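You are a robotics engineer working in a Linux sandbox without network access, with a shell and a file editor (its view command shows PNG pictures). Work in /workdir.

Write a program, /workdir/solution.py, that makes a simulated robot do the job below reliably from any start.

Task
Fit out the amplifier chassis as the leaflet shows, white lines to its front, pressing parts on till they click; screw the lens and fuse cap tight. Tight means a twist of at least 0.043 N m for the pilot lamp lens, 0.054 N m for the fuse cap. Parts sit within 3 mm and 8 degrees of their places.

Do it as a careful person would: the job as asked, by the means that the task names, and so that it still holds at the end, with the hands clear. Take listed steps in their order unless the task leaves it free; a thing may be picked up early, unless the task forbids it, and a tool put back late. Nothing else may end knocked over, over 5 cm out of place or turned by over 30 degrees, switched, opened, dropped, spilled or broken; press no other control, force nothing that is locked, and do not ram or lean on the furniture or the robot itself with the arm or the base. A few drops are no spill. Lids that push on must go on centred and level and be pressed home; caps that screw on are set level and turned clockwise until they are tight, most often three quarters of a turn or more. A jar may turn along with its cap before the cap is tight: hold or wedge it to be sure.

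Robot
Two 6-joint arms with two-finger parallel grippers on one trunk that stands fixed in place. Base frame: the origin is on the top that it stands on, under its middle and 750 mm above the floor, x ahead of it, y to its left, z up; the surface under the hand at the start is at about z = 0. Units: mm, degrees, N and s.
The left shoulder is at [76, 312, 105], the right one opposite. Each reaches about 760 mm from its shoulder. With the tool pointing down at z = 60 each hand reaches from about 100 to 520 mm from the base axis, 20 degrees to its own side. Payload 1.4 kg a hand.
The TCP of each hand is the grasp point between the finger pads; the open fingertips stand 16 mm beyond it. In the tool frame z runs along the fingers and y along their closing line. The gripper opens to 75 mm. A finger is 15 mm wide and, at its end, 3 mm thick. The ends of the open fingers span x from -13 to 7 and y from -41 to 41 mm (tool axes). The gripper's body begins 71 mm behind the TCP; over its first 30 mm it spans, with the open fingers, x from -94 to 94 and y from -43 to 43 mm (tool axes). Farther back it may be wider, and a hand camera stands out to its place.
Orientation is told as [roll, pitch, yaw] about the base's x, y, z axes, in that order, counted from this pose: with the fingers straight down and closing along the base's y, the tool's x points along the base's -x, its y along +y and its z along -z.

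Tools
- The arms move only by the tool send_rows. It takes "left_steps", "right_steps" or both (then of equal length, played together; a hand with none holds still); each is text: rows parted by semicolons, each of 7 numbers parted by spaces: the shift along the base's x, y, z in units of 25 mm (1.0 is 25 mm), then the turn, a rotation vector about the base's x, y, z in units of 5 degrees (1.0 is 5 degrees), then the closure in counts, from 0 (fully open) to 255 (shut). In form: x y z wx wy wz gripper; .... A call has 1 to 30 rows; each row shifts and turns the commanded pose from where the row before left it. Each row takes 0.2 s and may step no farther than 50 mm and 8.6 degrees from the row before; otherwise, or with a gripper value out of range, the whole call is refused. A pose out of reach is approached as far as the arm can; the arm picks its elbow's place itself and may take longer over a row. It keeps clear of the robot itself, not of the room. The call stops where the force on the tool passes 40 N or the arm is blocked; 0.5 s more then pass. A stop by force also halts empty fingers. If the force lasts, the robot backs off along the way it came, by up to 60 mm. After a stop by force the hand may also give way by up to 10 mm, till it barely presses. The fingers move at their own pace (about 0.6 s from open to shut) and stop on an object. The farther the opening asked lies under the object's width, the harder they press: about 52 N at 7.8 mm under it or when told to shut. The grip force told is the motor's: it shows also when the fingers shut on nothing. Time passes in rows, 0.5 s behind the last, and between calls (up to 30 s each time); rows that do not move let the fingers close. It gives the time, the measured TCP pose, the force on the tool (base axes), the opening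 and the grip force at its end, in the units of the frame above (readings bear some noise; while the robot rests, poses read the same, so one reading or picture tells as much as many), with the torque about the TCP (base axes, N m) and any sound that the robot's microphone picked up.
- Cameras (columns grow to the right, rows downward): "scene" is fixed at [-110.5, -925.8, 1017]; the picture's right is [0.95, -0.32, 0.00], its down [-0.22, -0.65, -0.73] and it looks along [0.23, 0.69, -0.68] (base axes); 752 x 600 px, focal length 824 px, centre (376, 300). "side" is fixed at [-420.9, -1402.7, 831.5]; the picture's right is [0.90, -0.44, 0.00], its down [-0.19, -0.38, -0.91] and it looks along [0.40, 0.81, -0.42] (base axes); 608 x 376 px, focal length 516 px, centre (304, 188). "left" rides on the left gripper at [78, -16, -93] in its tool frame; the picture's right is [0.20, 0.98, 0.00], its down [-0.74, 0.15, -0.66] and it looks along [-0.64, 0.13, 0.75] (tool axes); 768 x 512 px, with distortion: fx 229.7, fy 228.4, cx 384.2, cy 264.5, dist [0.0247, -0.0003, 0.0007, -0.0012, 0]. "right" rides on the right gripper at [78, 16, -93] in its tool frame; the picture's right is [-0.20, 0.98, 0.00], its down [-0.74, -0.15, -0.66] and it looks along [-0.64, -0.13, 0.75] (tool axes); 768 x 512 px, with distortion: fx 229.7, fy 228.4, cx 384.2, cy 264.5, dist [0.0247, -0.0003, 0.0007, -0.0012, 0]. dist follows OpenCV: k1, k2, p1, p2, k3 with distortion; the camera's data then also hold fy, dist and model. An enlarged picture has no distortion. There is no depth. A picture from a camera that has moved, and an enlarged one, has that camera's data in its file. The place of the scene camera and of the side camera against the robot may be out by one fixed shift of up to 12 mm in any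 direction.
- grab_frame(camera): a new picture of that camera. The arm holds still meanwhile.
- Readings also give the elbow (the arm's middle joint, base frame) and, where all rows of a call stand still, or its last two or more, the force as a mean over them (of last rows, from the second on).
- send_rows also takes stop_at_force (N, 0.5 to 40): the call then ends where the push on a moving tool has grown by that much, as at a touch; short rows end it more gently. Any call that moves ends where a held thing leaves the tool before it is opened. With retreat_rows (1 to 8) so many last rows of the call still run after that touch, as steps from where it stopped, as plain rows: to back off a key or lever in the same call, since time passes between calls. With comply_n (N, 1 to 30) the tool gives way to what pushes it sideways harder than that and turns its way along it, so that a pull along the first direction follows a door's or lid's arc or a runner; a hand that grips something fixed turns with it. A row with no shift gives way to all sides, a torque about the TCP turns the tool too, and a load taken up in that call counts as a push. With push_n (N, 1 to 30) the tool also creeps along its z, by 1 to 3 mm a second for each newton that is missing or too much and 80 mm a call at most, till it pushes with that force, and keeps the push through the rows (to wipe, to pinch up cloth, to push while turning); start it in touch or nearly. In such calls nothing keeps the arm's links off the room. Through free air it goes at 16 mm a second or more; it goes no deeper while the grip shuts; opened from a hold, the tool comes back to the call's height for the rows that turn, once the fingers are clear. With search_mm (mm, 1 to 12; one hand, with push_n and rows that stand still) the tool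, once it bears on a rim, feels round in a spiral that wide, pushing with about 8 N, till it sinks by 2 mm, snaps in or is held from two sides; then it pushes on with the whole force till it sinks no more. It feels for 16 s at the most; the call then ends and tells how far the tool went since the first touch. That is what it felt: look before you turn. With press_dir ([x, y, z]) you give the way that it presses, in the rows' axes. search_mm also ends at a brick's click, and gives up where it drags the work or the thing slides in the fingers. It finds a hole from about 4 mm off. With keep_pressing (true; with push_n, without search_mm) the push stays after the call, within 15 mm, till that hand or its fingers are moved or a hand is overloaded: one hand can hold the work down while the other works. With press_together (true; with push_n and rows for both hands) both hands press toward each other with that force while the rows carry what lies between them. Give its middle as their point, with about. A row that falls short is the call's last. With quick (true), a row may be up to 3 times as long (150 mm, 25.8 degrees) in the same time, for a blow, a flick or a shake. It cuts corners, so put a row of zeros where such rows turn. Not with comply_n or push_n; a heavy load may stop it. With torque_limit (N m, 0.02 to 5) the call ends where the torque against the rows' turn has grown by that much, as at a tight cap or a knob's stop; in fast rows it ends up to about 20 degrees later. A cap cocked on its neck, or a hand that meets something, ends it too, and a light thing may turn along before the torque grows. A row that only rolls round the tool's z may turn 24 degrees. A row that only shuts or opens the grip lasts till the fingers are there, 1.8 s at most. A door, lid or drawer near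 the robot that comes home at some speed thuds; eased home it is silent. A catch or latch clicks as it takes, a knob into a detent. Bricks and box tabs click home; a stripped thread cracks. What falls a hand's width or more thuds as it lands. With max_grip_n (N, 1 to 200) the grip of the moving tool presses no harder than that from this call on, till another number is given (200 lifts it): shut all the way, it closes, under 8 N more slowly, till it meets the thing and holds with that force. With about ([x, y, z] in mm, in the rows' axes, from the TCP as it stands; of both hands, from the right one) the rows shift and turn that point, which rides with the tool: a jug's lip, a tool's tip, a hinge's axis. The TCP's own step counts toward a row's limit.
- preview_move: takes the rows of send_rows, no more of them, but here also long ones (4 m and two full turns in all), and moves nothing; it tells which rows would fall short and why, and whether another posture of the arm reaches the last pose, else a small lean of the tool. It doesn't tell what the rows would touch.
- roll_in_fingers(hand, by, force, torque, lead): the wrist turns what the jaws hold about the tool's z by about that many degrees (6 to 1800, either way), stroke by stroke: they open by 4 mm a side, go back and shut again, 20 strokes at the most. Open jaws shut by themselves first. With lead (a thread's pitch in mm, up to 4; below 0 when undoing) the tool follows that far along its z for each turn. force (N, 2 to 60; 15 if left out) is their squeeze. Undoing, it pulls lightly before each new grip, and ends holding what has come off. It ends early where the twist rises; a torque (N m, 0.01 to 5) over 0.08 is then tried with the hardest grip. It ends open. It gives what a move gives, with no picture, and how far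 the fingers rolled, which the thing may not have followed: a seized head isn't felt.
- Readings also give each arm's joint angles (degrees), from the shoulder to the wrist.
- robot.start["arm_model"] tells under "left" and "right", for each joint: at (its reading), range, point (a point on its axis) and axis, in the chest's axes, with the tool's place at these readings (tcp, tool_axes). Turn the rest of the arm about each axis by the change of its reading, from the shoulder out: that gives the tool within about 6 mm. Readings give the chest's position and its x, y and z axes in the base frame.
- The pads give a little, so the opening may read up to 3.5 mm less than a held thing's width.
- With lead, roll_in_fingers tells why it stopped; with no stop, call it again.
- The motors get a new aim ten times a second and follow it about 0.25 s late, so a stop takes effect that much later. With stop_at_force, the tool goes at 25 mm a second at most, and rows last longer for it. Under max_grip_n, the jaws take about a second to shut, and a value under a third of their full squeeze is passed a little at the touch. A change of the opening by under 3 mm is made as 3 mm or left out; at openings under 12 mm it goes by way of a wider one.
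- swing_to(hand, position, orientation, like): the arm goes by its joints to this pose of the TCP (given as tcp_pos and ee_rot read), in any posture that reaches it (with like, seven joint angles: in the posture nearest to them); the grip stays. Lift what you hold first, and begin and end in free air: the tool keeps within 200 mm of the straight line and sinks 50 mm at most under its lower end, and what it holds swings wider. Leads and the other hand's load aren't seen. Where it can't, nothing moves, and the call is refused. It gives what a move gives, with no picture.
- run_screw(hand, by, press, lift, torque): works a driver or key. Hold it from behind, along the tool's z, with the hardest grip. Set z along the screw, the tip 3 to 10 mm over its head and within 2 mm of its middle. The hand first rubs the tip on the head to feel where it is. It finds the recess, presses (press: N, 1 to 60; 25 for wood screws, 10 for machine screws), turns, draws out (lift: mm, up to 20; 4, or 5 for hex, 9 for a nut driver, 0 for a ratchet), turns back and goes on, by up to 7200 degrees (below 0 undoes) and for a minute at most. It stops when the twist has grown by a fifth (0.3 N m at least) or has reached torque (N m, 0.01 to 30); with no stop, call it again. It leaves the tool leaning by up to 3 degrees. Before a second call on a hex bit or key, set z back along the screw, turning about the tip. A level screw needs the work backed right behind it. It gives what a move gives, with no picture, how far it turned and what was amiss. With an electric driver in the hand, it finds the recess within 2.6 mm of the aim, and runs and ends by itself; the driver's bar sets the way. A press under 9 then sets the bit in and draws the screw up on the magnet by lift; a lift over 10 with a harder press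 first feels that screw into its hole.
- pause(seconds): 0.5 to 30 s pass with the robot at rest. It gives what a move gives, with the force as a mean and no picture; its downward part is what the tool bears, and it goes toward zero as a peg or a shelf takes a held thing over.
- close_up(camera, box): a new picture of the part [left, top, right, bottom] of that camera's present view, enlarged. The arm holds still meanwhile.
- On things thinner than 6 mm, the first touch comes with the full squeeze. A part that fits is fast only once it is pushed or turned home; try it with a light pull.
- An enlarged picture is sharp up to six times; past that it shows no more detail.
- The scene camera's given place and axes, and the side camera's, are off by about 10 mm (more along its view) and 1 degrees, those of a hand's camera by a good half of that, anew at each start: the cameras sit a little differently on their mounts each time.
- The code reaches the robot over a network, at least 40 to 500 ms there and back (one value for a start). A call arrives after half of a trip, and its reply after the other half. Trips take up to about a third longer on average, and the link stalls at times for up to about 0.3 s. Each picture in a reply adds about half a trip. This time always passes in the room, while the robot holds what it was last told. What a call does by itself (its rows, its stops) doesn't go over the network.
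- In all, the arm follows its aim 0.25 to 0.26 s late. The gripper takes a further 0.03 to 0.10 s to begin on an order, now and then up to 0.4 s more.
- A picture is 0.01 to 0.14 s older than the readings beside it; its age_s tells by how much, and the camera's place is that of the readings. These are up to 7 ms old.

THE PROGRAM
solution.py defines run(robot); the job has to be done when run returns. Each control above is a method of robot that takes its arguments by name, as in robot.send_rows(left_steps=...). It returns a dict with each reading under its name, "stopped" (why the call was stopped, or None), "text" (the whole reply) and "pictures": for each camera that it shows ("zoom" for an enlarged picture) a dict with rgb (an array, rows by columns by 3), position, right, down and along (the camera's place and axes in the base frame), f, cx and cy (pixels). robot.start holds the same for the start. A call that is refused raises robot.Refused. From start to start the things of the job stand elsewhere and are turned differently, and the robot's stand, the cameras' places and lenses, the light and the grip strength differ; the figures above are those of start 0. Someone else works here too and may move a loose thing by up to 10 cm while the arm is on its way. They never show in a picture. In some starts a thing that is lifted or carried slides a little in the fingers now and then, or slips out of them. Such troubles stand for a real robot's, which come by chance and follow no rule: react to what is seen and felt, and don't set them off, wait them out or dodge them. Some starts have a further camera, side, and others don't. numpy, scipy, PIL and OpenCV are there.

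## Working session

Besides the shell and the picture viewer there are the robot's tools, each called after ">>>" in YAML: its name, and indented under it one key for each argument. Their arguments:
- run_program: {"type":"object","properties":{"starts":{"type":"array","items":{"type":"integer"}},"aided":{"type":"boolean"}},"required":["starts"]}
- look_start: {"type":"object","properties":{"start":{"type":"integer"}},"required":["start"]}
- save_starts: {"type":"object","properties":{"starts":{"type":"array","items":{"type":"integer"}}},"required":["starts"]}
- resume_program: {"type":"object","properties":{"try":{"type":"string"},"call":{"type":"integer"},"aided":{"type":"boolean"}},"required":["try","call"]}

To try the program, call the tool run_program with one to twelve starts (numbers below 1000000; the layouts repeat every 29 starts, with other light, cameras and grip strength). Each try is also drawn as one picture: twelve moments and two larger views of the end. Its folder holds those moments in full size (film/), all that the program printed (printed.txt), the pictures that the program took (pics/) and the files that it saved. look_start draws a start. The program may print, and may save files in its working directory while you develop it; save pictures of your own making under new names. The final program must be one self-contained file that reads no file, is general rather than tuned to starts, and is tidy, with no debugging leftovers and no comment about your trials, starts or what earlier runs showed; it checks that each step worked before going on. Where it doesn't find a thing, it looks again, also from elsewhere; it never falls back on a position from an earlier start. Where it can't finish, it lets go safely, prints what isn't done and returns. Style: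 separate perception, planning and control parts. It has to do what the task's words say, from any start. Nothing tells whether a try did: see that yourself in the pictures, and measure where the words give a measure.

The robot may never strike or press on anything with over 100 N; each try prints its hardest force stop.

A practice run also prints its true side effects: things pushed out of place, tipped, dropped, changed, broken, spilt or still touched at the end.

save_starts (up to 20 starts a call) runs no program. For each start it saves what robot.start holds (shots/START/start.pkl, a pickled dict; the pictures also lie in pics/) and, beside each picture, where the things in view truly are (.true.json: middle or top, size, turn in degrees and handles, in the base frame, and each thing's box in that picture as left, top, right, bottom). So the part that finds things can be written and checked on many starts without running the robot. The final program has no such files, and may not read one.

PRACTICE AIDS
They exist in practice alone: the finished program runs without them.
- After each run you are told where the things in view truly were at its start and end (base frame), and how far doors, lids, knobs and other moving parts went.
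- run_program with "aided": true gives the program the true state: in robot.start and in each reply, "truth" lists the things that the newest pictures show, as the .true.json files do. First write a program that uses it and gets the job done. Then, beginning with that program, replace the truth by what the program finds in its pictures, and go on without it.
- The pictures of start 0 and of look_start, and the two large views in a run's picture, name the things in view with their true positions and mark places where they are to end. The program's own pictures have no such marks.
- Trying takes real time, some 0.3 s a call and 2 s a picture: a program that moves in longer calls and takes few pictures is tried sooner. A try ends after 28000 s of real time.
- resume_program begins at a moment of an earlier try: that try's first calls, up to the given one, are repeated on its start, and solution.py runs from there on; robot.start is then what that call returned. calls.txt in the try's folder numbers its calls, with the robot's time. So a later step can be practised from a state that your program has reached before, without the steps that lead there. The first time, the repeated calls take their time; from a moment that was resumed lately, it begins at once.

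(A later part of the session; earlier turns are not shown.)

```bash
cd /workdir && cat src/e_find.py src/a3_parts.py
```

```text
# ======================================================================================
# Perception: finding the parts, their exact poses and their white lines
# ======================================================================================


CONVINCING = 0.31  # the likeness that tells a part from whatever else is on the bench
CERTAIN = 0.55  # the likeness that needs no second look
EXPECTED = 0.24  # the likeness that is enough at the one place where a part belongs


class Ground:
    """The height of what a part can rest on, all over the bench."""

    CORNER, SIZE = vec(-260, -640), (520, 1280)

    def __init__(self):
        x, y = np.meshgrid(*[corner + 0.5 + np.arange(size) for corner, size in zip(self.CORNER, self.SIZE)], indexing="ij")
        self.map = np.zeros(self.SIZE, np.float32)
        for solid in floors() + fixtures():
            dx, dy = np.abs(x - solid.T[0, 3]), np.abs(y - solid.T[1, 3])
            over = np.hypot(dx, dy) < solid.half[0] if solid.round else (dx < solid.half[0]) & (dy < solid.half[1])
            self.map[over] = np.maximum(self.map[over], solid.T[2, 3] + solid.half[2])
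        self.furniture = Room(furniture())
        for holes, radius in ((BIG_HOLES, 12.5), (SMALL_HOLES, 8.5), ([FUSE_STAND], 6.0)):
            for hole in holes:
                self.map[np.hypot(x - hole[0], y - hole[1]) < radius] = MAT_TOP

    def under(self, points):
        cells = np.clip(points[..., :2] - self.CORNER, 0, np.subtract(self.SIZE, 1)).astype(int)
        return self.map[cells[..., 0], cells[..., 1]]

    def gap(self, kind, middles, axes):
        """How far each pose of a part hangs over the ground; below zero it is sunk in."""
        down = unit(axes * axes[:, 2:] - EZ + 1e-4 * EX)
        points = hull_of(kind) @ np.stack([down, np.cross(axes, down), axes], 1) + middles[:, None]
        return (points[..., 2] - self.under(points)).min(1)


@functools.lru_cache(maxsize=None)
def hull_of(kind):
    """Points on a part's surface, counted from its middle."""
    rings = [(h, r) for h, r, _ in kind.outline if r > 0.55 * kind.radius or h == 0]
    if kind.glass:
        rings += [(h, kind.glass[2]) for h in np.linspace(*kind.glass[:2], 5)]
    rings += [((h0 + h1) / 2 + d, r0) for (h0, r0, _), (h1, r1, _) in zip(kind.outline, kind.outline[1:]) if h1 - h0 > 40 for d in (-15, 0, 15)]
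    return np.array([r * level(a) + (h - kind.length / 2) * EZ for h, r in rings for a in (0, 60, -60, 180)])


def support_for(kind, middles, axes, scans, sharpness):
    """How much the pictures speak for each pose, per picture that shows it."""
    total, shown, _ = np.sum([scan.evidence(kind, middles, axes, sharpness) for scan in scans], 0)
    return total / (shown + 0.4)


def likeness(part, scans):
    """How much the pictures speak for a part, per millimetre of its edges; over CONVINCING it is there."""
    total, _, length = np.sum([scan.evidence(part.kind, part.middle[None], part.axis[None], 1) for scan in scans], 0)
    return float(total[0] / (length[0] + 25))


def refine(part, scans, ground, shift, lean, sharpnesses, draws=120):
    """A resting part, moved by about this shift and lean (toward its x and y) to where it fits the pictures best."""
    kind, middle, R, lean = part.kind, part.middle, part.T[:3, :3], np.radians(lean) * np.ones(2)
    for sharpness in sharpnesses:
        def poses(changes):
            return middle + changes[:, :3], unit(R[:, 2] + changes[:, 3:] @ R[:, :2].T)

        def score(changes):
            middles, axes = poses(changes)
            gap = ground.gap(kind, middles, axes)
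            return support_for(kind, middles, axes, scans, sharpness) - 0.25 * kind.length * np.log(1 + (gap / 2) ** 2)

        change, fit = best_guess(score, np.diag(vec(shift, shift, shift / 2, *lean)), 2 * draws, 4, draws)
        (middle,), (axis,) = poses(change[None])
        R, shift, lean = frame_on_axis(axis, R[:, 0]), shift * 0.4, lean * 0.4
    return placed(kind, middle, axis, R[:, 0], fit)


def settled(part, scans, ground, shift, lean, sharpnesses, draws=120):
    """Like refine, but a part is taken to stand upright or to lie flat unless the pictures clearly deny it."""
    kind = part.kind
    free = refine(part, scans, ground, shift, lean, sharpnesses, draws)
    if abs(free.tilt - 90 - 57 * kind.droop) < 12:
        true = placed(kind, free.middle, level(heading(free.axis)) - kind.droop * EZ, EZ)
        true = refine(true, scans, ground, shift / 2, (0, lean / 2), sharpnesses, draws // 2)
    elif abs(free.tilt - 90) > 65:
        axis = np.sign(free.axis[2]) * EZ
        true = placed(kind, free.middle + 0.3 * kind.length * axis[2] * (free.axis - axis), axis, free.T[:3, 0])
        true = refine(true, scans, ground, max(shift / 2, angle_between(axis, free.axis) / 8), 0, sharpnesses, draws // 2)
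        if not kind.pins[0]:
            return true
    else:
        return free
    true.score *= 1.15
    return max(free, true, key=lambda p: p.score)


def rough_poses(kind, spots, ground):
    """Every way that a part may stand, lean or lie over these spots, as middles and axes."""
    axes = [EZ] + [level(a) for a in range(0, 360, 20 if kind.length > 30 else 30)]
    axes += [unit(level(a) + steep * EZ) for steep in (1, 2.6) for a in range(0, 360, 45) if kind.pins[0]]
    axes = np.repeat(axes, len(spots), 0)
    middles = np.resize(spots, axes.shape)
    feet = middles - axes * kind.length * 0.4
    level_with = np.where(axes[:, 2] > 0.1, ground.under(feet), np.minimum(ground.under(middles), (ground.under(feet) + ground.under(2 * middles - feet)) / 2 + 5))
    middles[:, 2] = level_with + np.abs(axes[:, 2]) * kind.length / 2 + np.hypot(axes[:, 0], axes[:, 1]) * kind.radius * (1 - 0.6 * axes[:, 2])
    return middles, axes


def square(middle, half):
    return middle[0] - half, middle[0] + half, middle[1] - half, middle[1] + half


def candidates(kind, count, areas, scans, ground):
    """The most likely poses of a kind of part at so many places within areas, fitted to the pictures."""
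    spots = np.array([(x, y, 10.0) for x0, x1, y0, y1 in areas for x in np.arange(x0, x1, 4.5) for y in np.arange(y0, y1, 4.5)])
    spots[:, 2] += ground.under(spots)
    spots = spots[ground.furniture.distances(spots).min(1) > 0]
    worth = np.array([scan.worth(spots) for scan in scans]) if len(spots) else np.zeros((len(scans), 0))
    middles, axes = [], []
    for i, scan in enumerate(scans):
        own = spots[(worth.argmax(0) == i) & (worth[i] > 0)]
        if len(own):
            m, a = rough_poses(kind, own, ground)
            score = np.concatenate([scan.evidence(kind, m[k:k + 1500], a[k:k + 1500], 0)[0] for k in range(0, len(m), 1500)])
            best = np.argsort(-score)[:len(score) // 40 + 20]
            middles.append(m[best])
            axes.append(a[best])
    if not middles:
        return []
    middles, axes = np.concatenate(middles), np.concatenate(axes)
    score = support_for(kind, middles, axes, scans, 0)
    found = []
    for _ in range(count):
        if score.max() < 5:
            break
        near = np.linalg.norm(middles - middles[score.argmax()], axis=1) < 9 + 0.25 * kind.length
        local, tried = score * near, []
        while len(tried) < 4 and local.max() > 0.45 * score.max():
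            k = local.argmax()
            tried.append(refine(placed(kind, middles[k], axes[k]), scans, ground, 3.5, 10 * (axes[k, 2] < 1), [0], 40))
            local[axes @ axes[k] > 0.75] = 0
        found += [settled(part, scans, ground, 1.6, 5, [1], 60) for part in sorted(tried, key=lambda p: -p.score)[:2]]
        score[near] = 0
    return found


def overlap(a, b):
    """How deep two parts are sunk into each other."""
    balls = a.balls()
    return float((balls[:, 3] - Room(b.solids()).distances(balls[:, :3]).min(1)).max())


def find_parts(wanted, areas, scans, ground, known=()):
    """Up to the wanted number of each kind of part within areas, other than the known ones.

    The most convincing is taken first, and what it hides no longer speaks for any other."""
    options = [part for kind, count in wanted.items() if count for part in candidates(kind, count + 3, areas, scans, ground)]
    found, wanted = [], dict(wanted)
    while True:
        options = [part for part in options if wanted[part.kind]
                   and ground.furniture.distances(part.middle[None]).min() > 0.4 * part.kind.radius
                   and all(overlap(part, other) < 5 for other in found[-1:] or known)]
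        merits = [likeness(part, scans) for part in options]
        merits = [part.score * min(merit, 0.8) * (merit > CONVINCING) for part, merit in zip(options, merits)]
        if max(merits, default=0) < 8:
            return found and found + find_parts(wanted, areas, scans, ground, [*known, *found])
        part = settled(options[np.argmax(merits)], scans, ground, 1.2, 3, (1, 2), 80)
        part.likeness = likeness(part, scans)
        find_line(part, scans)
        found.append(part)
        wanted[part.kind] -= 1
        for scan in scans:
            scan.cover(part.balls())


def find_in_place(part, scans):
    """Whether the pictures show an upright part just where it is thought to be; looks for its white line there."""
    def score(shifts):
        return support_for(part.kind, part.middle + shifts, np.tile(EZ, (len(shifts), 1)), scans, 1)

    seen = Part(part.kind, shifted(part.T, best_guess(score, np.diag(vec(1.2, 1.2, 0.6)), 150, 3, 60)[0]))
    find_line(seen, scans)
    if seen.line_seen:
        part.T[:3, :3] = seen.T[:3, :3]
    return likeness(seen, scans) > EXPECTED


def is_in_stand(part):
    return part.kind is FUSE and not part.history and len(part.failures) < 3 and norm((part.middle - FUSE_STAND)[:2]) < 1


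def find_again(part, scan, ground, others):
    """Brings a resting part's pose up to date from a close picture; False if it is not there."""
    kind = part.kind
    if is_in_stand(part) and find_in_place(part, [scan]):
        return True
    options = [settled(part, [scan], ground, 2.5, 4, (0, 1), 80)]
    if likeness(options[0], [scan]) < 0.6:
        options += candidates(kind, 1, [square(part.middle, 27.1)], [scan], ground)
    best = max(options, key=lambda option: option.score)
    if not kind.pins[0]:
        reverse = settled(placed(kind, best.middle, -best.axis), [scan], ground, 1.2, 2, (1,), 50)
        best = reverse if reverse.score > best.score + (16 if best.tilt < 30 else 4) else best
    enough = CONVINCING if norm(best.middle - part.middle) < 8 else CERTAIN
    if likeness(best, [scan]) < enough or any(overlap(best, other) > 7 for other in others):
        return False
    best = settled(best, [scan], ground, 0.8, 2, (2,), 80)
    part.line_seen &= norm(best.middle - part.middle) < 4
    part.T = pose(frame_on_axis(best.axis, part.T[:3, 0]), best.T[:3, 3])
    find_line(part, [scan])
    return True


def find_in_hand(part, tool, scan):
    """Brings a held part's pose up to date from a picture; gives whether it has clearly slid."""
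    kind, R = part.kind, tool[:3, :3]
    to_middle = (part.middle - apply(tool, 6 * EZ)) @ part.axis
    pivot, leans = part.middle - to_middle * part.axis, np.array([cross(R[:, 1], part.axis), R[:, 1]])

    def fit(spread, sharpnesses):
        def poses(changes):
            axes = unit(part.axis + np.radians(changes[:, 3:]) @ leans)
            return pivot + changes[:, :3] @ R.T + to_middle * axes, axes

        def score(changes):
            return scan.evidence(kind, *poses(changes), sharpness)[0] - 2 * np.sum((changes / spread) ** 2, 1)

        start = np.zeros(5)
        for step, sharpness in enumerate(sharpnesses):
            start = start + best_guess(lambda c: score(start + c), np.diag(spread) * 0.5 ** step, 300, 4, 100)[0]
        (middle,), (axis,) = poses(start[None])
        return placed(kind, middle, axis, part.T[:3, 0], float(score(start[None])[0]))

    swing = 1.0 if kind.length > 35 else 0.1  # a picture does not tell how a short part leans
    kept = fit(vec(1.2, 1.8, 0.9, 1.6 * swing, 0.6 * swing), (1, 2))
    moved = fit(vec(5, 1.8, 7, 3.5 * swing, 0.6 * swing), (0, 1, 2))
    slid = (moved.score - kept.score) * max(likeness(moved, [scan]), 0) > 0.33 * max(kept.score, 40)
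    part.T = (moved if slid else kept).T
    find_line(part, [scan])
    return slid


def line_evidence(part, scan, angles, shifts):
    """For the white line at each angle round a part (rows) and shifted aside (columns):
    how strongly it shows there, and how well that place is seen."""
    R = part.T[:3, :3]
    out = np.array([R @ level(a) for a in angles])[:, None, None, None]
    aside = np.cross(part.axis, out)
    total = weight = 0.0
    for (h0, r0), (h1, r1), inner, outer, contrast in part.kind.line:
        heights, radii = (np.linspace(a, b, 7)[:, None, None] for a, b in ((h0, h1), (r0, r1)))
        across = vec(-outer, -inner, inner, outer)[:, None] + shifts[:, None, None, None] * (h0 == h1)
        on_side = float(h0 != h1)
        points = part.T[:3, 3] + heights * part.axis + (radii - on_side * across ** 2 / (2 * r1)) * out + across * aside
        normals = unit(out + across / r1 * aside) if on_side else part.axis
        white, seen = scan.whiteness(points)
        facing = np.sum(unit(scan.view.eye - points) * normals, -1)
        sight = (seen * np.clip((facing - 0.12) * 4, 0, 1)).min(-1) * min(1.0, contrast) ** 0.5
        ridge = 2 * np.tanh(np.maximum((white[..., 1:3].mean(-1) - white[..., ::3].max(-1)) / contrast, -0.3) / 2)
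        total, weight = total + np.mean(ridge * sight, -1), weight + sight.mean(-1)
    return total, weight


def find_line(part, scans):
    """Turns a part's x to its white line if the pictures show it, else to the side that they show least."""
    if not part.kind.line:
        return
    angles, shifts = np.arange(0, 360, 1.5), np.linspace(-2.2, 2.2, 23)
    total, weight = np.sum([line_evidence(part, scan, angles, shifts) for scan in scans], 0)
    strength = ndimage.gaussian_filter1d(total / (weight + 0.15), 1.5, axis=0, mode="wrap") - 0.025 * shifts ** 2
    sight = weight[:, len(shifts) // 2]
    if strength.max() > 0.36:
        part.T, part.line_seen = part.T @ pose(rot(EZ * angles[strength.max(1).argmax()])), True
    elif sight[0] > 0.5 or not part.line_seen:
        likely = ndimage.gaussian_filter1d(np.exp(-6 * sight) * (2 + np.cos(np.radians(angles))), 20, mode="wrap")
        part.T, part.line_seen = part.T @ pose(rot(EZ * angles[likely.argmax()])), False


# ======================================================================================
# The parts. Each is round about its own z, which starts at its foot; its x points to its
# white line, if it has one.
# ======================================================================================


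class Kind:
    """outline: (height, radius, material) corners from the middle of the foot round to the middle of the top.

    glass: the clear bulb's ends and radius.
    line: the white line's stretches, each with two ends as (height, radius), how far from its middle
    it is white and where it no longer is, and its contrast.
    droop: the slope of its axis as it lies."""

    def __init__(self, name, count, outline, glass=None, line=(), droop=0.0):
        self.name, self.count, self.outline, self.glass, self.line, self.droop = name, count, outline, glass, line, droop
        self.length = outline[-1][0]
        self.radius = max([r for _, r, _ in outline] + [glass[2] if glass else 0.0])
        self.pins = max([(0.0, 0.0)] + [(h, r) for h, r, material in outline if material == "pins"])

    def girth(self, heights):
        """The radius that fingers would meet at these heights."""
        steps = [h + 1e-3 * i for i, (h, _, _) in enumerate(self.outline)]
        radii = np.interp(heights, steps, [r for _, r, _ in self.outline], 0, 0)
        if self.glass:
            radii = np.where((heights > self.glass[0]) & (heights < self.glass[1]), self.glass[2], radii)
        return radii


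def octal_tube(name, count, base, top):
    outline = [(0, 9.5, "pins"), (12, 9.5, "pins"), (12, 16, base), (32.5, 16, base), (32.5, 8.5, base),
               (36, 8.5, "anode"), (36, 13.1, "mica"), (37, 13.1, "mica"), (37, 8.5, "mica"), (top - 13.4, 8.5, "anode"),
               (top - 8, 8.5, "glass"), (top - 8, 14.2, "mirror"), (top - 4, 12, "mirror"), (top, 0, "mirror")]
    return Kind(name, count, outline, (32.5, top - 8, 14.2), [((15, 16.2), (28, 16.2), 0.85, 3.0, 1.0)], 1.8 / (top - 40.5))


def knob(name, count, colour):
    outline = [(0, 3.3, "hole"), (0, 11.35, colour), (2.5, 11.35, colour), (2.5, 9.25, colour), (16.5, 9.25, colour),
               (18.1, 8.25, colour), (18.1, 0, colour)]
    return Kind(name, count, outline, line=[((18.5, 1), (18.5, 7.6), 0.6, 1.56, 0.7)], droop=0.15)


POWER = octal_tube("power tube", 2, "black", 76.7)
RECTIFIER = octal_tube("rectifier", 1, "red", 86.2)
CAPACITOR = Kind("capacitor", 1, [(0, 9.5, "pins"), (12, 9.5, "pins"), (12, 16, "black"), (65.4, 16, "blue"),
                                  (65.4, 14.4, "blue"), (67.4, 14.4, "metal"), (67.4, 0, "metal")],
                 line=[((18, 16.1), (60.5, 16.1), 0.85, 3.0, 1.3), ((67.6, 4), (67.6, 12), 0.85, 3.0, 0.15)])
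PREAMP = Kind("preamp tube", 3, [(0, 6, "pins"), (7.5, 6, "pins"), (11.3, 6.2, "glass"), (11.3, 9.1, "mica"), (12.3, 9.1, "mica"),
                                 (12.3, 6.2, "mica"), (42.7, 6.2, "anode"), (48.2, 6.2, "glass"), (48.2, 10.1, "mirror"),
                                 (52.1, 8.7, "mirror"), (54.1, 3, "mirror"), (56.6, 0, "mirror")], (7.5, 48.2, 10.1))
SHIELD = Kind("shield", 3, [(0, 13.1, "black"), (61.5, 13.1, "steel"), (63, 12.9, "metal"),
                            (63, 4.5, "metal"), (63, 0, "hole")])
FUSE = Kind("fuse", 1, [(0, 3.1, "mirror"), (7, 3.1, "mirror"), (25, 3, "cream"), (32, 3.1, "mirror"), (32, 0, "mirror")])
LENS = Kind("pilot lamp lens", 1, [(0, 9.6, "mirror"), (8, 9.6, "mirror"), (8, 7.6, "metal"), (12.2, 6.4, "amber"),
                                   (15, 4, "amber"), (15, 0, "amber")])
CAP = Kind("fuse cap", 1, [(0, 7, "hole"), (0, 10.3, "black"), (23, 10.3, "black"), (25, 9.3, "black"), (25, 0, "black")])
BLACK_KNOB = knob("black knob", 3, "black")
RED_KNOB = knob("red knob", 2, "red")
KINDS = [POWER, RECTIFIER, CAPACITOR, PREAMP, SHIELD, FUSE, LENS, CAP, BLACK_KNOB, RED_KNOB]


class Part:
    """A part at a pose. line_seen: its x truly points to its white line, rather than to where that is likely."""

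    def __init__(self, kind, T, score=0.0):
        self.kind, self.T, self.score = kind, T, score
        self.line_seen, self.line_hidden, self.fitted = False, False, False
        self.history = []  # the poses that it has been taken from
        self.failures = []  # each arm's name and pose that have failed to get it
        self.nudges, self.likeness = 0, 1.0
        self.vouched = False  # it has just been found in the same place from two sides

    @property
    def axis(self):
        return self.T[:3, 2]

    @property
    def tilt(self):
        return angle_between(self.axis, EZ)

    def at(self, height):
        return self.T[:3, 3] + height * self.axis

    @property
    def middle(self):
        return self.at(self.kind.length / 2)

    def bands(self):
        pins, radius = self.kind.pins
        return [(0.0, pins, radius)] * (pins > 0) + [(pins, self.kind.length, self.kind.radius)]

    def solids(self):
        return [rod(self.at(low), self.at(high), radius) for low, high, radius in self.bands()]

    def balls(self):
        """Balls (x, y, z, radius) that roughly fill the part."""
        balls = []
        for low, high, radius in self.bands():
            r = min(radius, (high - low) / 2)
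            rim = [(radius - r) * self.T[:3, :3] @ level(a) for a in range(0, 360, 60 if r < radius else 360)]
            for z in np.linspace(low + 0.7 * r, high - 0.7 * r, math.ceil((high - low) / (1.2 * r))):
                balls += [(*(self.at(z) + out), r) for out in rim]
        return np.array(balls)


def placed(kind, middle, axis, front=EX, score=0.0):
    return Part(kind, pose(frame_on_axis(axis, front), middle - unit(axis) * kind.length / 2), score)


# ======================================================================================
# The job, in the leaflet's order
# ======================================================================================


class Seat:
    """Where a part goes. The heights are those of the part's foot: clear of everything, on each rim
    that it has to slip past, and home. It is then pressed, screwed (by this lead a turn) or just left."""

    def __init__(self, name, kind, place, clear, rims, home, pressed=False, lead=0.0):
        self.name, self.kind, self.place = name, kind, place * (1, 1, 0)
        self.clear, self.rims, self.home, self.pressed, self.lead = clear, rims, home, pressed, lead

    def pose(self, height):
        """The part's pose at a height, with its white line to the front."""
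        return pose(rot(180 * EZ), self.place + height * EZ)


def seats_in_order():
    octal = zip(("first power socket", "second power socket", "rectifier socket", "capacitor socket"),
                (POWER, POWER, RECTIFIER, CAPACITOR), OCTAL_SOCKETS)
    knobs = (RED_KNOB, BLACK_KNOB, BLACK_KNOB, BLACK_KNOB, RED_KNOB)
    return ([Seat(name, kind, place, 73, [73], 61, pressed=True) for name, kind, place in octal]
            + [Seat(f"preamp socket {i + 1}", PREAMP, p, 67.2, [67.2], 60, pressed=True) for i, p in enumerate(NOVAL_SOCKETS)]
            + [Seat(f"preamp tube {i + 1}", SHIELD, p, 116, [112, 67.2], 59.5, pressed=True) for i, p in enumerate(NOVAL_SOCKETS)]
            + [Seat("fuse holder", FUSE, FUSE_HOLDER, 79, [79], 59),
               Seat("pilot lamp", LENS, PILOT_STUD, 68, [68], 59.5, lead=1.0),
               Seat("fuse holder", CAP, FUSE_HOLDER, 91, [79], 70.5, lead=1.5)]
            + [Seat(f"shaft {i + 1}", kind, p, 72, [72], 61, pressed=True) for i, (kind, p) in enumerate(zip(knobs, SHAFTS))])
```

```bash
cd /workdir && cat exp/h.py exp/x3.py dev/p5.py dev/fake.py; cat src/a2_bench.py
```

```text
# ---------------------------------------------------------------- development harness
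import resource, pickle, time, builtins, traceback, os
np.set_printoptions(precision=1,suppress=True,linewidth=190)
_out=open('log.txt','w'); _pk=open('views.pkl','wb')
START=int(os.getcwd().split('start')[-1]) if 'start' in os.getcwd() else 0
CYS={0:100,1:200,2:100,3:200,4:200,5:200,6:200,7:50,8:100,9:200,10:100,11:150,12:200,13:200,14:150,15:50,16:100,17:100,18:150,19:200,20:200,21:200,22:200,23:150,24:100,25:100,26:100,27:50,28:150}
NAMES={POWER:'power',RECTIFIER:'rect',CAPACITOR:'filter',PREAMP:'preamp',SHIELD:'tube sh',FUSE:'mains',LENS:'pilot',CAP:'fuse cap',BLACK_KNOB:'ampl',RED_KNOB:'ampl'}
class H: t=0; calls=0; truth=[]; n=0; job=None; loud=False; t0=time.time()
def log(*a): builtins.print(f'{H.calls:4d} {H.t:5.0f}',*[re.sub(' +',' ',str(x)).replace('[ ','[') if isinstance(x,np.ndarray) else x for x in a],file=_out,flush=True)
def print(*a):
    log('PRINT',*a)
    if a[0].startswith(('LEFT','Stopped')): builtins.print(*a)
def usage(): r=resource.getrusage(0); return f'cpu {r.ru_utime+r.ru_stime:.0f} mem {r.ru_maxrss//1024} real {time.time()-H.t0:.0f}'
class Spy:
    def __init__(s,robot): s.robot=robot; s.start=robot.start; s.Refused=robot.Refused
    def __getattr__(s,n):
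        f=getattr(s.robot,n)
        def g(**k):
            H.calls+=1
            try: r=f(**k)
            except s.Refused as e: log('   REFUSED',str(e)[:300]); raise
            H.t=r.get('t',H.t)
            if r.get('truth'): H.truth=r['truth']
            if n not in('grab_frame','close_up'):
                x=' | '.join(l for l in r['text'].split('\n') if not l.startswith(('left_','right_','chest','t:','truth')) and l.strip() and 'joints allow' not in l and not l.startswith('stops so far'))
                if x: log('   >',x[:260])
            return r
        return g
def true_of(part):
    ts=[(vec(*t['centre'])-(259.0,CYS[START%29],0),t) for t in H.truth if t['name'].startswith(NAMES[part.kind]) and 'centre' in t]
    if not ts: return None
    p,t=min(ts,key=lambda x:norm(x[0]-part.middle)); return p,t['yaw']-90,t['tilt']
def tell(part):
    s=f"{part.kind.name[:9]} {re.sub(' +',' ',str(part.middle))} t{part.tilt:.1f}"+(f" l{heading(part.T[:3,0]):.0f}{'' if part.line_seen else '?'}" if part.kind.line else ''); t=true_of(part)
    if t and norm(t[0]-part.middle)<25: s+=f" | err {re.sub(' +',' ',str(part.middle-t[0]))} t{t[2]}"+(f" dl{wrap(heading(part.T[:3,0])-t[1]):.0f}" if part.kind.line and t[2]<30 else '')
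    return s
def keep(view,tag,**more):
    d={k:v for k,v in view.__dict__.items() if k!='rgb'}; H.n+=1
    d.update(more,tag=tag,n=H.n,call=H.calls,shot=dict(view.shot.__dict__),truth=H.truth,jpg=cv2.imencode('.jpg',view.rgb[...,::-1],[cv2.IMWRITE_JPEG_QUALITY,95])[1],
             parts=[(p.kind.name,p.T.copy(),p.line_seen,p.fitted) for p in H.job.cell.parts])
    pickle.dump(d,_pk); _pk.flush(); return f'#{H.n}'
class _P(pickle.Pickler):
    def persistent_id(s,o):
        if isinstance(o,Spy): return 'robot'
        if isinstance(o,Kind): return 'kind:'+o.name
        if isinstance(o,Ground): return 'ground'
        if isinstance(o,type) and globals().get(o.__name__) is o and o.__module__==Spy.__module__: return o.__name__
class _U(pickle.Unpickler):
    def persistent_load(s,n):
        if n.startswith('kind:'): return next(k for k in KINDS if k.name==n[5:])
        return s.spy if n=='robot' else Ground() if n=='ground' else globals()[n]
def checkpoint(): _P(open(f'ck_{H.calls}.pkl','wb')).dump((H.calls,H.job))
def restore(robot,path):
    u=_U(open(path,'rb')); u.spy=Spy(robot); H.calls,H.job=u.load(); return H.job
def hook(owner,name):
    def deco(f):
        old=owner[name] if isinstance(owner,dict) else getattr(owner,name)
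        def new(*a,**k): return f(old,*a,**k)
        owner.__setitem__(name,new) if isinstance(owner,dict) else setattr(owner,name,new)
    return deco
def st(arm):
    r=arm.reply; T=arm.tool; A=arm.aimed
    s=f"F{vec(*r[arm.name+'_force'])} Mz{r[arm.name+'_moment'][2]:.2f} gap{arm.gap:.1f} g{r[arm.name+'_gripper_force']:.0f} aim{A[:3,3]-T[:3,3]}"
    return re.sub(' +',' ',(f"foot{arm.part.T[:3,3]} t{arm.part.tilt:.1f} " if arm.part else f"tcp{T[:3,3]} ")+s).replace('[ ','[')
G=globals()
@hook(Cell,'scan_of')
def _(old,cell,arm,whole,view,target,without=None):
    s=old(cell,arm,whole,view,target,without); s.tag=keep(view,'scan',arm=arm.name,target=target,placed=whole.placed,without=next((i for i,p in enumerate(cell.parts) if p is without),None))
    s.tag+=('' if whole.placed else ' unplaced')+f' cam{norm(whole.eye-arm.model.camera(whole.shot)[:3,3]):.1f}'; return s
@hook(Cell,'overview')
def _(old,cell,arm):
    T=arm.tool; v=old(cell,arm); d=arm.tool[:3,3]-T[:3,3]
    if norm(d)>1.5 and not cell.unseen[arm.name]: log('   model moved',d)
    return v
@hook(G,'find_again')
def _(old,part,scan,ground,others):
    m=part.middle; r=old(part,scan,ground,others); log('  again',scan.tag,r,f'moved {norm(part.middle-m):.1f} like {likeness(part,[scan]):.2f}',tell(part)); pickle.dump(dict(tag='result',n=H.n,kind=part.kind.name,T=part.T),_pk); return r
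@hook(G,'find_in_hand')
def _(old,part,tool,scan):
    m=part.middle; r=old(part,tool,scan); log('  inhand',scan.tag,'SLID' if r else '','by',part.middle-m,f'like {likeness(part,[scan]):.2f}',tell(part)); pickle.dump(dict(tag='result',n=H.n,kind=part.kind.name,T=part.T),_pk); return r
@hook(G,'find_in_place')
def _(old,part,scans):
    r=old(part,scans); log('  inplace',scans[0].tag,r,f'like {likeness(part,scans):.2f}',tell(part)); pickle.dump(dict(tag='result',n=H.n,kind=part.kind.name,T=part.T),_pk); return r
@hook(Cell,'survey')
def _(old,cell,arm):
    n=len(cell.parts); old(cell,arm); log('SURVEY',arm.name,arm.model.x[:6],'leaflet',None if cell.leaflet is None else vec(*cell.leaflet[:2,3],heading(cell.leaflet[:3,0])),'missing',{k.name:c for k,c in cell.missing().items() if c and (k in LAID_OUT[arm.name] or k is FUSE)},usage())
    for p in cell.parts[n:]: log('    ',tell(p),f'sc{p.score:.0f}')
@hook(Cell,'search')
def _(old,cell,kind,near,*a,**k):
    log(' SEARCH',kind.name,near); before=list(cell.parts); r=old(cell,kind,near,*a,**k); log(' searched',r,[tell(p) for p in cell.parts if p not in before]); return r
@hook(Job,'fill')
def _(old,job,seat):
    checkpoint(); log('SEAT',seat.name,seat.kind.name,usage()); old(job,seat)
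@hook(Job,'take')
def _(old,job,m,tool): old(job,m,tool); log('  taken',st(m.arm))
@hook(Job,'roll')
def _(old,job,m,tool):
    H.loud=True
    try: old(job,m,tool)
    finally: H.loud=False
@hook(Job,'approach')
def _(old,job,m):
    tool=m.part.T@m.grip; log(' TAKE',m.arm.name,'SEAT' if m.seated else 'park' if m.stroke is None else 'ROLL',f"c{m.cost:.1f}",m.part.middle,f"t{m.part.tilt:.0f} lean{angle_between(m.grip[:3,2],-EZ):.0f} h{m.grip[2,3]:.0f} gap{m.gap:.0f} tool{angle_between(tool[:3,2],-EZ):.0f}>{angle_between((m.place@m.grip)[:3,2],-EZ):.0f} to",m.place[:3,3],f't{angle_between(m.place[:3,2],EZ):.0f}')
    r=old(job,m)
    if r is None: log('  replan')
    return r
@hook(Arm,'grip')
def _(old,arm,part,force):
    T=arm.tool; old(arm,part,force); log('  grip moved',arm.tool[:3,3]-T[:3,3],st(arm))
@hook(Arm,'release')
def _(old,arm,gap,gently=False):
    T=arm.tool; s=st(arm); old(arm,gap,gently); log('  release',s,'moved',arm.tool[:3,3]-T[:3,3])
@hook(Arm,'press')
def _(old,arm,q,force): r=old(arm,q,force); log('  press',force,st(arm),'CLICK' if arm.clicked else ''); return r
@hook(Arm,'close_in')
def _(old,arm,T,*a):
    n=H.calls; r=old(arm,T,*a); d=(inv(T)@arm.tool)[:3,3]
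    if not r or norm(d)>1.5: log('    close_in',r,H.calls-n,d,st(arm))
    return r
@hook(Cell,'get_clear')
def _(old,cell,arm):
    T=arm.tool; old(cell,arm); log('   get_clear',arm.name,arm.tool[:3,3]-T[:3,3])
@hook(Arm,'twist')
def _(old,arm,poses,torque):
    T=arm.tool; r=old(arm,poses,torque); log('  twist',f'{len(poses)*6} got {-heading((arm.tool@inv(T))[:3,0])%360:.0f}',r,st(arm)); return r
@hook(Arm,'glide')
def _(old,arm,*poses,**k):
    old(arm,*poses,**k)
    if H.loud: log('    glide',len(poses),st(arm))
@hook(Arm,'settle')
def _(old,arm,T,*a):
    d=pose_gap(arm.tool,T); n=H.calls; loud,H.loud=H.loud,False; old(arm,T,*a); H.loud=loud; e=pose_gap(arm.tool,T)
    if max(e)>1.2 or H.loud: log(f'    settle {d[0]:.1f}/{d[1]:.1f} > {e[0]:.1f}/{e[1]:.1f} in {H.calls-n}')
@hook(Arm,'rub')
def _(old,arm,poses,force): old(arm,poses,force); log('    rub',force,st(arm))
for _n in('slip_past','touch_down','is_stuck','is_caught'):
    @hook(Job,_n)
    def _(old,job,*a,_n=_n):
        loud,H.loud=H.loud,True
        try: r=old(job,*a)
        finally: H.loud=loud
        log('  '+_n,r); return r
@hook(Job,'sweep')
def _(old,*a): r=old(*a); log('  sweep',r); return r
@hook(Cell,'travel')
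def _(old,cell,arm,goal,gap=None):
    t=H.t; old(cell,arm,goal,gap); d=pose_gap(arm.tool,arm.model.tool(goal))
    if d[0]>5 or H.t-t>14: log(f'   travel off {d[0]:.1f}/{d[1]:.1f} {H.t-t:.0f}s',arm.q,goal)
SUBSETS=None
def run(robot):
    cv2.setNumThreads(1); job=H.job=Job(Spy(robot))
    try:
        if SUBSETS: job.seats=[job.seats[i] for i in SUBSETS[START//29%len(SUBSETS)]]
        try: job.run()
        except (Setback,GiveUp) as reason: print(f"Stopped: {reason}.")
        job.finish(); print('LEFT',[s.name for s in job.seats],usage())
    except Exception: log(traceback.format_exc()); builtins.print('EXC')
SUBSETS=None
import sys
ARGS=sys.argv[1:]; sys.argv=['x']
exec(open('/workdir/dev/p1.py').read().split("if __name__")[0])
ground=Ground(); random=np.random.default_rng(0)
for s in [int(a) for a in ARGS[0].split(',')]:
  for flip in (0,1):
    arms,parts=setup_truth(s,flip); n=0; T0=time.time()
    for seat in seats_in_order()[:int(ARGS[1])]:
        for step in range(5):
            options=[p for p in parts if p.kind is seat.kind and not p.fitted]
            if not options: print(s,seat.name,'no part'); break
            def pl(spare=12): return [Planner({a:Room(floors()+fixtures()+furniture()+[so for o in parts if o is not p for so in o.solids()]+a.stand()+arms[1-i].solids()) for i,a in enumerate(arms)},ground,p,seat,0.0,random,spare) for p in options]
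            m=next_move(pl()); how=''
            if m is None: m=next_move(pl(),[Planner.rolled_aside]); how='roll'
            for spare in (12,7):
                if m is None: m=next_move([x.reach_in(e) for e in (0,1) for x in pl(spare)]); how=f'reach{spare}'
            if m is None: print('  ',s,flip,seat.kind.name,'NO MOVE',[(p.middle.round().tolist(),round(heading(p.axis))) for p in options]); parts.remove(options[0]); break
            p=m.part; n+=1
            if how or m.gap<1.4*p.kind.radius: print('  ',s,flip,seat.kind.name,how,p.middle.round(),round(heading(p.axis)),f'gap {m.gap:.0f} cost {m.cost:.0f} lean {angle_between(m.grip[:3,2],-EZ):.0f}')
            p.T=m.place
            if m.seated: p.fitted=True; break
        else: print('  ',s,flip,seat.name,'LOOP')
    print(s,'moves',n,f'cpu {time.time()-T0:.0f}',flush=True)
import sys
ARGS=sys.argv[1:]; sys.argv=['x']
exec(open('/workdir/dev/p1.py').read().split("if __name__")[0])
import traceback
class Fake:
    class Refused(Exception): pass
    def __init__(s,st):
        s.start=st; s.t=0; s.calls=0; s.pics=0
        s.cmd={n:pose_from_reading(st[n+'_tcp_pos'],st[n+'_ee_rot']) for n in('left','right')}; s.at=dict(s.cmd); s.gap={n:75.0 for n in s.cmd}; s.turn=0; s.worst=(99,''); s.snapped=set()
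    def reply(s,stopped=None,text=''):
        r={'stopped':stopped,'text':text}; s.calls+=1
        for n,T in s.at.items():
            r[n+'_tcp_pos']=T[:3,3]; r[n+'_ee_rot']=Rotation.from_matrix(T[:3,:3]@TOOL_DOWN.T).as_euler('xyz',degrees=True); r[n+'_finger_gap']=s.gap[n]; r[n+'_joint angles']=[0]*7
        return r
    def pause(s,seconds): s.t+=seconds; return s.reply()
    def send_rows(s,left_steps=None,right_steps=None,torque_limit=None,max_grip_n=None):
        n='left' if left_steps else 'right'; arm=next(a for a in s.job.cell.arms if a.name==n); text=''; s.t+=0.6
        rows=[vec(*r.split()) for r in (left_steps or right_steps).split(';')]; assert len(rows)<=30
        for r in rows:
            if not np.isfinite(r).all(): raise ValueError('nan row')
            if norm(r[:3])>2 or norm(r[3:6])*5>8.6: print('   REFUSED',r); raise s.Refused('row too long')
        for r in rows:
            s.t+=0.2; C=s.cmd[n]=pose(rot(r[3:6]*5)@s.cmd[n][:3,:3],s.cmd[n][:3,3]+25*r[:3]); q=arm.kinematics.inverse(C)
            if np.isnan(q).any(): print('   NAN pose',n,C[:3,3],arm.q); continue
            want=75*(1-r[6]/255)
            if want>s.gap[n] or r[6]<255: s.gap[n]=want
            elif not arm.part: s.gap[n]=s.move.gap if s.move else 0
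            pressing=False
            if arm.part:
                seat=s.job.seats[0]
                if getattr(s,'pressing',None) is not None:
                    pressing=True; text='heard: snap'; s.snapped.add(arm.part); continue
                P=Part(arm.part.kind,arm.model.tool(q,arm.play)@arm.held)
                if arm.part in s.snapped: continue
                g=P.T[2,3]-seat.home-0.8 if norm((P.T[:3,3]-seat.place)[:2])<9 else s.job.cell.ground.gap(P.kind,P.middle[None],P.axis[None])[0]+0.0
                if g<0 and (g>-16 or norm((P.T[:3,3]-seat.place)[:2])<9): C=shifted(C,-g*EZ)
                if torque_limit:
                    s.turn-=r[5]*5
                    if s.turn>1100: s.cmd[n]=s.at[n]; return s.reply('the torque grew')
            if arm.kinematics.margin(q)<-0.5: print('   LIMIT',n,q)
            s.at[n]=C
            if s.watch:
                cl=Clearance(arm.model,Room(s.job.cell.things(arm,arm.part or s.move and s.move.part)+s.job.cell.other(arm).solids()),s.gap[n]); q=arm.kinematics.inverse(C); c=cl.of_arm(q)
                if c<s.worst[0]:
                    (sh,el,wr,ro),T=arm.model.chain(q); P=np.concatenate([apply(T,cl.balls[:,:3]),np.linspace(el,wr,7),[(wr+ro)/2]]); d=cl.room.distances(P)-np.r_[cl.balls[:,3],[38]*8][:,None]; i,k=np.unravel_index(d.argmin(),d.shape)
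                    s.worst=(round(c,1),s.job.seats[0].name,[f.name for f in traceback.extract_stack()[-6:-2]],round(d.min(),1),cl.balls[i].round() if i<len(cl.balls) else i-len(cl.balls),cl.room.solids[k].T[:3,3].round(),cl.room.solids[k].half.round(),q.round())
        return s.reply(None,text)
def go(S):
    fa,parts=setup_truth(S); st=pickle.load(open(f'/workdir/shots/{S}/start.pkl','rb')); R=Fake(st); job=R.job=Job(R); R.watch=False; R.move=None
    rnd=np.random.default_rng(S); g=globals()
    def survey(cell,arm):
        arm.model.x=fa[cell.arms.index(arm)].model.x; cell.parts=parts; cell.unseen[arm.name]=[]; cell.rest(arm); R.watch=arm.name=='right'
    Cell.survey=survey
    def look(cell,arm,part): R.pics+=2
    Cell.look_at=look; Cell.look_in_hand=lambda c,a:look(c,a,None)
    Cell.search=lambda *a,**k: print('   search') or False
    def again(part,scan,ground,others):
        if part.kind.line and not part.line_seen and part.tilt<30 and rnd.random()<0.5:
            part.T=part.T@pose(rot(EZ*rnd.normal(0,30))); part.line_seen=True
        return True
    g['find_again']=again; g['find_in_place']=lambda *a:True; Job.is_caught=lambda j,a,t: CAUGHT(j,a,t) or True
    def take(j,move):
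        seat=j.seats[0]; R.move=move; R.turn=0; r=TAKE(j,move)
        if 'v' in ARGS: print('  ',seat.name,move.part.kind.name,move.arm.name,'seat' if move.seated else 'park',r is not None,f't{R.t:.0f}',move.part.middle.round(),'>',move.place[:3,3].round(),f'c{move.cost:.0f} lean{angle_between(move.grip[:3,2],-EZ):.0f} t{angle_between(move.place[:3,2],EZ):.0f}')
        if R.worst[0]<-0.5: print('   near',R.worst)
        R.worst=(99,''); return r
    Job.approach=take
    def press(a,q,f):
        R.pressing=True; r=PRESS(a,q,f); R.pressing=None; return r
    Arm.press=press
    def rel(a,gap,gently=False): R.snapped.clear(); REL(a,gap,gently)
    Arm.release=rel
    t0=time.time()
    while job.seats:
        try: job.run() if not R.watch else [ (job.fill(job.seats[0]),job.seats.pop(0))]
        except (Setback,GiveUp) as e: print('   STOP',e); job.finish(); job.seats.pop(0)
    job.finish()
    print('layout',S,f't {R.t:.0f} calls {R.calls} pics {R.pics} cpu {time.time()-t0:.0f}',flush=True)
CAUGHT=Job.is_caught; TAKE,PRESS,REL=Job.approach,Arm.press,Arm.release
for S in ARGS[0].split(','): go(int(S))


# ======================================================================================
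# The workplace. All places are in the bench frame: its origin is on the table under the
# middle of the chassis, x points to the chassis's back, y to its left and z up. Where the
# bench stands against the robot is found anew at each start.
# ======================================================================================

MAT_TOP, CHASSIS_TOP = 9.0, 59.0
MAT = (-125.0, 92.0, -456.0, 456.0)
CHASSIS = (-85.0, 85.0, -200.0, 200.0)
STRIP = (-83.4, -37.6, -197.0, 197.0)
BIG_RACK, BIG_RACK_TOP = (52.0, 92.0, 228.0, 449.0), 24.6
SMALL_RACK, SMALL_RACK_TOP = (-4.8, 27.2, 232.0, 372.0), 21.2
BIG_HOLES = [vec(72.1, 251.0 + 58.0 * i, BIG_RACK_TOP) for i in range(4)]
SMALL_HOLES = [vec(11.2, 252.0 + 50.0 * i, SMALL_RACK_TOP) for i in range(3)]
FUSE_STAND = vec(-42.0, 247.0, 21.0)
OCTAL_SOCKETS = [vec(51, 140, 73), vec(51, 78, 73), vec(51, 16, 73), vec(-5, -4, 73)]
NOVAL_SOCKETS = [vec(-3, 165, 67.2), vec(-3, 113, 67.2), vec(-3, 61, 67.2)]
SHAFTS = [vec(-59, 165 - 48 * i, 72) for i in range(5)]
PILOT_STUD = vec(-59, -95, 68)
FUSE_HOLDER = vec(-59, -160, 79)
LEAFLET_GUESS = vec(150, 20, 0)
LEAFLET_PICTURES = [[(-57.5, 22), (-57.5, 80), (-194.5, 80), (-194.5, 22)], [(87.5, 46), (71, 80), (-38, 57), (-22, 19)],
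                    [(196.5, 40), (183.5, 67), (105.5, 50), (116.5, 22)]]


class Solid:
    """A box or, if round, a cylinder along its z; T is the pose of its middle."""

    def __init__(self, T, half, round=False, material="other"):
        self.T, self.half, self.round, self.material = T, vec(*half), round, material


def block(outline, top, bottom=-50.0, material="other"):
    x0, x1, y0, y1 = outline
    middle = ((x0 + x1) / 2, (y0 + y1) / 2, (top + bottom) / 2)
    return Solid(pose(p=middle), ((x1 - x0) / 2, (y1 - y0) / 2, (top - bottom) / 2), False, material)


def rod(a, b, radius):
    return Solid(pose(frame_on_axis(b - a), (a + b) / 2), (radius, radius, norm(b - a) / 2), True)


def post(top, radius):
    return rod(top * (1, 1, 0), top, radius)


def floors():
    """The table, and the board with the mat on it."""
    return [block((-900, 900, -1200, 1200), 0.0, material="table"), block(MAT, MAT_TOP, material="mat"),
            block(np.add(MAT, (-3, 3, -3, 3)), MAT_TOP - 1.5, material="wood")]


def fixtures():
    solids = [block(CHASSIS, CHASSIS_TOP, material="steel"), block(STRIP, CHASSIS_TOP + 0.3, material="strip"),
              block(BIG_RACK, BIG_RACK_TOP, material="wood"), block(SMALL_RACK, SMALL_RACK_TOP, material="wood"),
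              block(FUSE_STAND[[0, 0, 1, 1]] + (-12, 12, -12, 12), FUSE_STAND[2], material="wood"),
              block((14, 72, -100, -40), 110.0), block((5, 80, -192, -110), 128.0),
              post(PILOT_STUD, 6.0), post(FUSE_HOLDER, 6.7)]
    solids += [post(p, 16.3) for p in OCTAL_SOCKETS] + [post(p, 10.6) for p in NOVAL_SOCKETS]
    return solids + [post(p, 3.2) for p in SHAFTS]


def fixture_balls():
    """Balls (x, y, z, radius) that cover the round fixtures, which could be taken for parts."""
    posts = [solid for solid in fixtures() if solid.round]
    return np.array([(*s.T[:2, 3], z, s.half[0] + 1) for s in posts for z in np.linspace(CHASSIS_TOP + 3, 2 * s.half[2], 3)])


def leaflet_pose(x, y, turn):
    """The leaflet leans back behind the chassis; its origin is the middle of its lower edge."""
    return pose(rot(EZ * turn) @ rot(EY * 20), (x, y, 0))


def leaflet_solid(T=None):
    """The room that the leaflet takes up at a pose or, as long as that is not known, anywhere that it may stand."""
    if T is None:
        return Solid(leaflet_pose(105, 20, 0) @ pose(p=(70, 0, 150)), (70, 240, 170))
    return Solid(T @ pose(p=(30, 0, 150)), (37, 217, 167))


def furniture():
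    return [block((141, 190, 395, 475), 40.0, 33.0), block((186, 330, 374, 491), 90.0),  # label printer, its tray
            block((205, 330, 268, 348), 120.0),  # stapler
            block((56, 122, 529, 720), 28.0), block((118, 330, 529, 720), 52.0), block((66, 106, 540, 720), 33.0),  # scale
            block((-74, 40, 544, 700), 80.0),  # carton
            block((100, 215, -402, -227), 42.0), block((215, 330, -402, -227), 70.0),  # calculator
            block((118, 330, -700, -445), 32.0),  # tray
            block((330, 500, -900, 900), 900.0)]  # wall


class Room:
    """A set of solids that tells distances and lines of sight."""

    def __init__(self, solids):
        self.solids = list(solids)
        self.into = np.array([inv(s.T) for s in self.solids])
        self.R = self.into[:, :3, :3].transpose(2, 1, 0).reshape(3, -1)
        self.p = self.into[:, :3, 3].T
        self.half = np.array([s.half for s in self.solids]).T
        self.round = np.array([s.round for s in self.solids])

    def _local(self, points):
        return (points @ self.R).reshape(len(points), 3, -1) + self.p

    @staticmethod
    def _distance(local, half, round):
        """Signed distances of points, given in their solids' own axes along the second dimension."""
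        c = np.abs(local)
        x = np.where(round, np.hypot(c[:, 0], c[:, 1]), c[:, 0]) - half[0]
        y = np.where(round, x, c[:, 1] - half[1])
        z = c[:, 2] - half[2]
        outside = np.maximum(x, 0) ** 2 + np.maximum(y, 0) ** 2 * ~round + np.maximum(z, 0) ** 2
        return np.sqrt(outside) + np.minimum(np.maximum(np.maximum(x, y), z), 0)

    def distances(self, points):
        """The signed distance of each point (rows) from each solid (columns)."""
        return self._distance(self._local(points), self.half, self.round)

    def least_distance(self, poses, groups, enough):
        """For each pose of a body made of groups of balls, its distance from the room, if less than enough."""
        middles = groups[..., :3].mean(1)
        sizes = (np.linalg.norm(groups[..., :3] - middles[:, None], axis=-1) + groups[..., 3]).max(1)
        least = np.full(len(poses), float(enough))
        for first in range(0, len(poses), 200):
            T = poses[first:first + 200]
            rough = self.distances((middles @ T[:, :3, :3].transpose(0, 2, 1) + T[:, None, :3, 3]).reshape(-1, 3))
            n, group, solid = np.nonzero(rough.reshape(len(T), len(groups), -1) < sizes[:, None] + enough)
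            into = self.into[solid] @ T[n]
            local = into[:, :3, :3] @ groups[group, :, :3].transpose(0, 2, 1) + into[:, :3, 3:]
            fine = self._distance(local, self.half[:, solid, None], self.round[solid, None]) - groups[group, :, 3]
            np.minimum.at(least, first + n, fine.min(1))
        return least

    def _entries(self, starts, ways, shrink):
        """Where along each way (rows) it enters each solid (columns), taken as a box; infinite if it does not."""
        a = self._local(starts).astype(np.float32)
        d = (ways @ self.R).reshape(len(ways), 3, -1).astype(np.float32) + 1e-9
        half = np.maximum(self.half - shrink, 0.1).astype(np.float32)
        half[:2] *= np.where(self.round, 0.9, 1.0)
        t0, t1 = (-half - a) / d, (half - a) / d
        enter, leave = np.minimum(t0, t1).max(1), np.maximum(t0, t1).min(1)
        return np.where((enter < leave) & (leave > 0), enter, np.inf)

    def hides(self, eye, points):
        """Whether a solid stands between the eye and each point."""
        return self._entries(points, eye - points, 1.0).min(1) < 1

    def cast(self, start, ways):
        """Which solid each ray from a point meets first, and how far along its way."""
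        entries = np.concatenate([self._entries(start[None], ways[i:i + 2000], 0.0) for i in range(0, len(ways), 2000)])
        return entries.argmin(1), entries.min(1)
```

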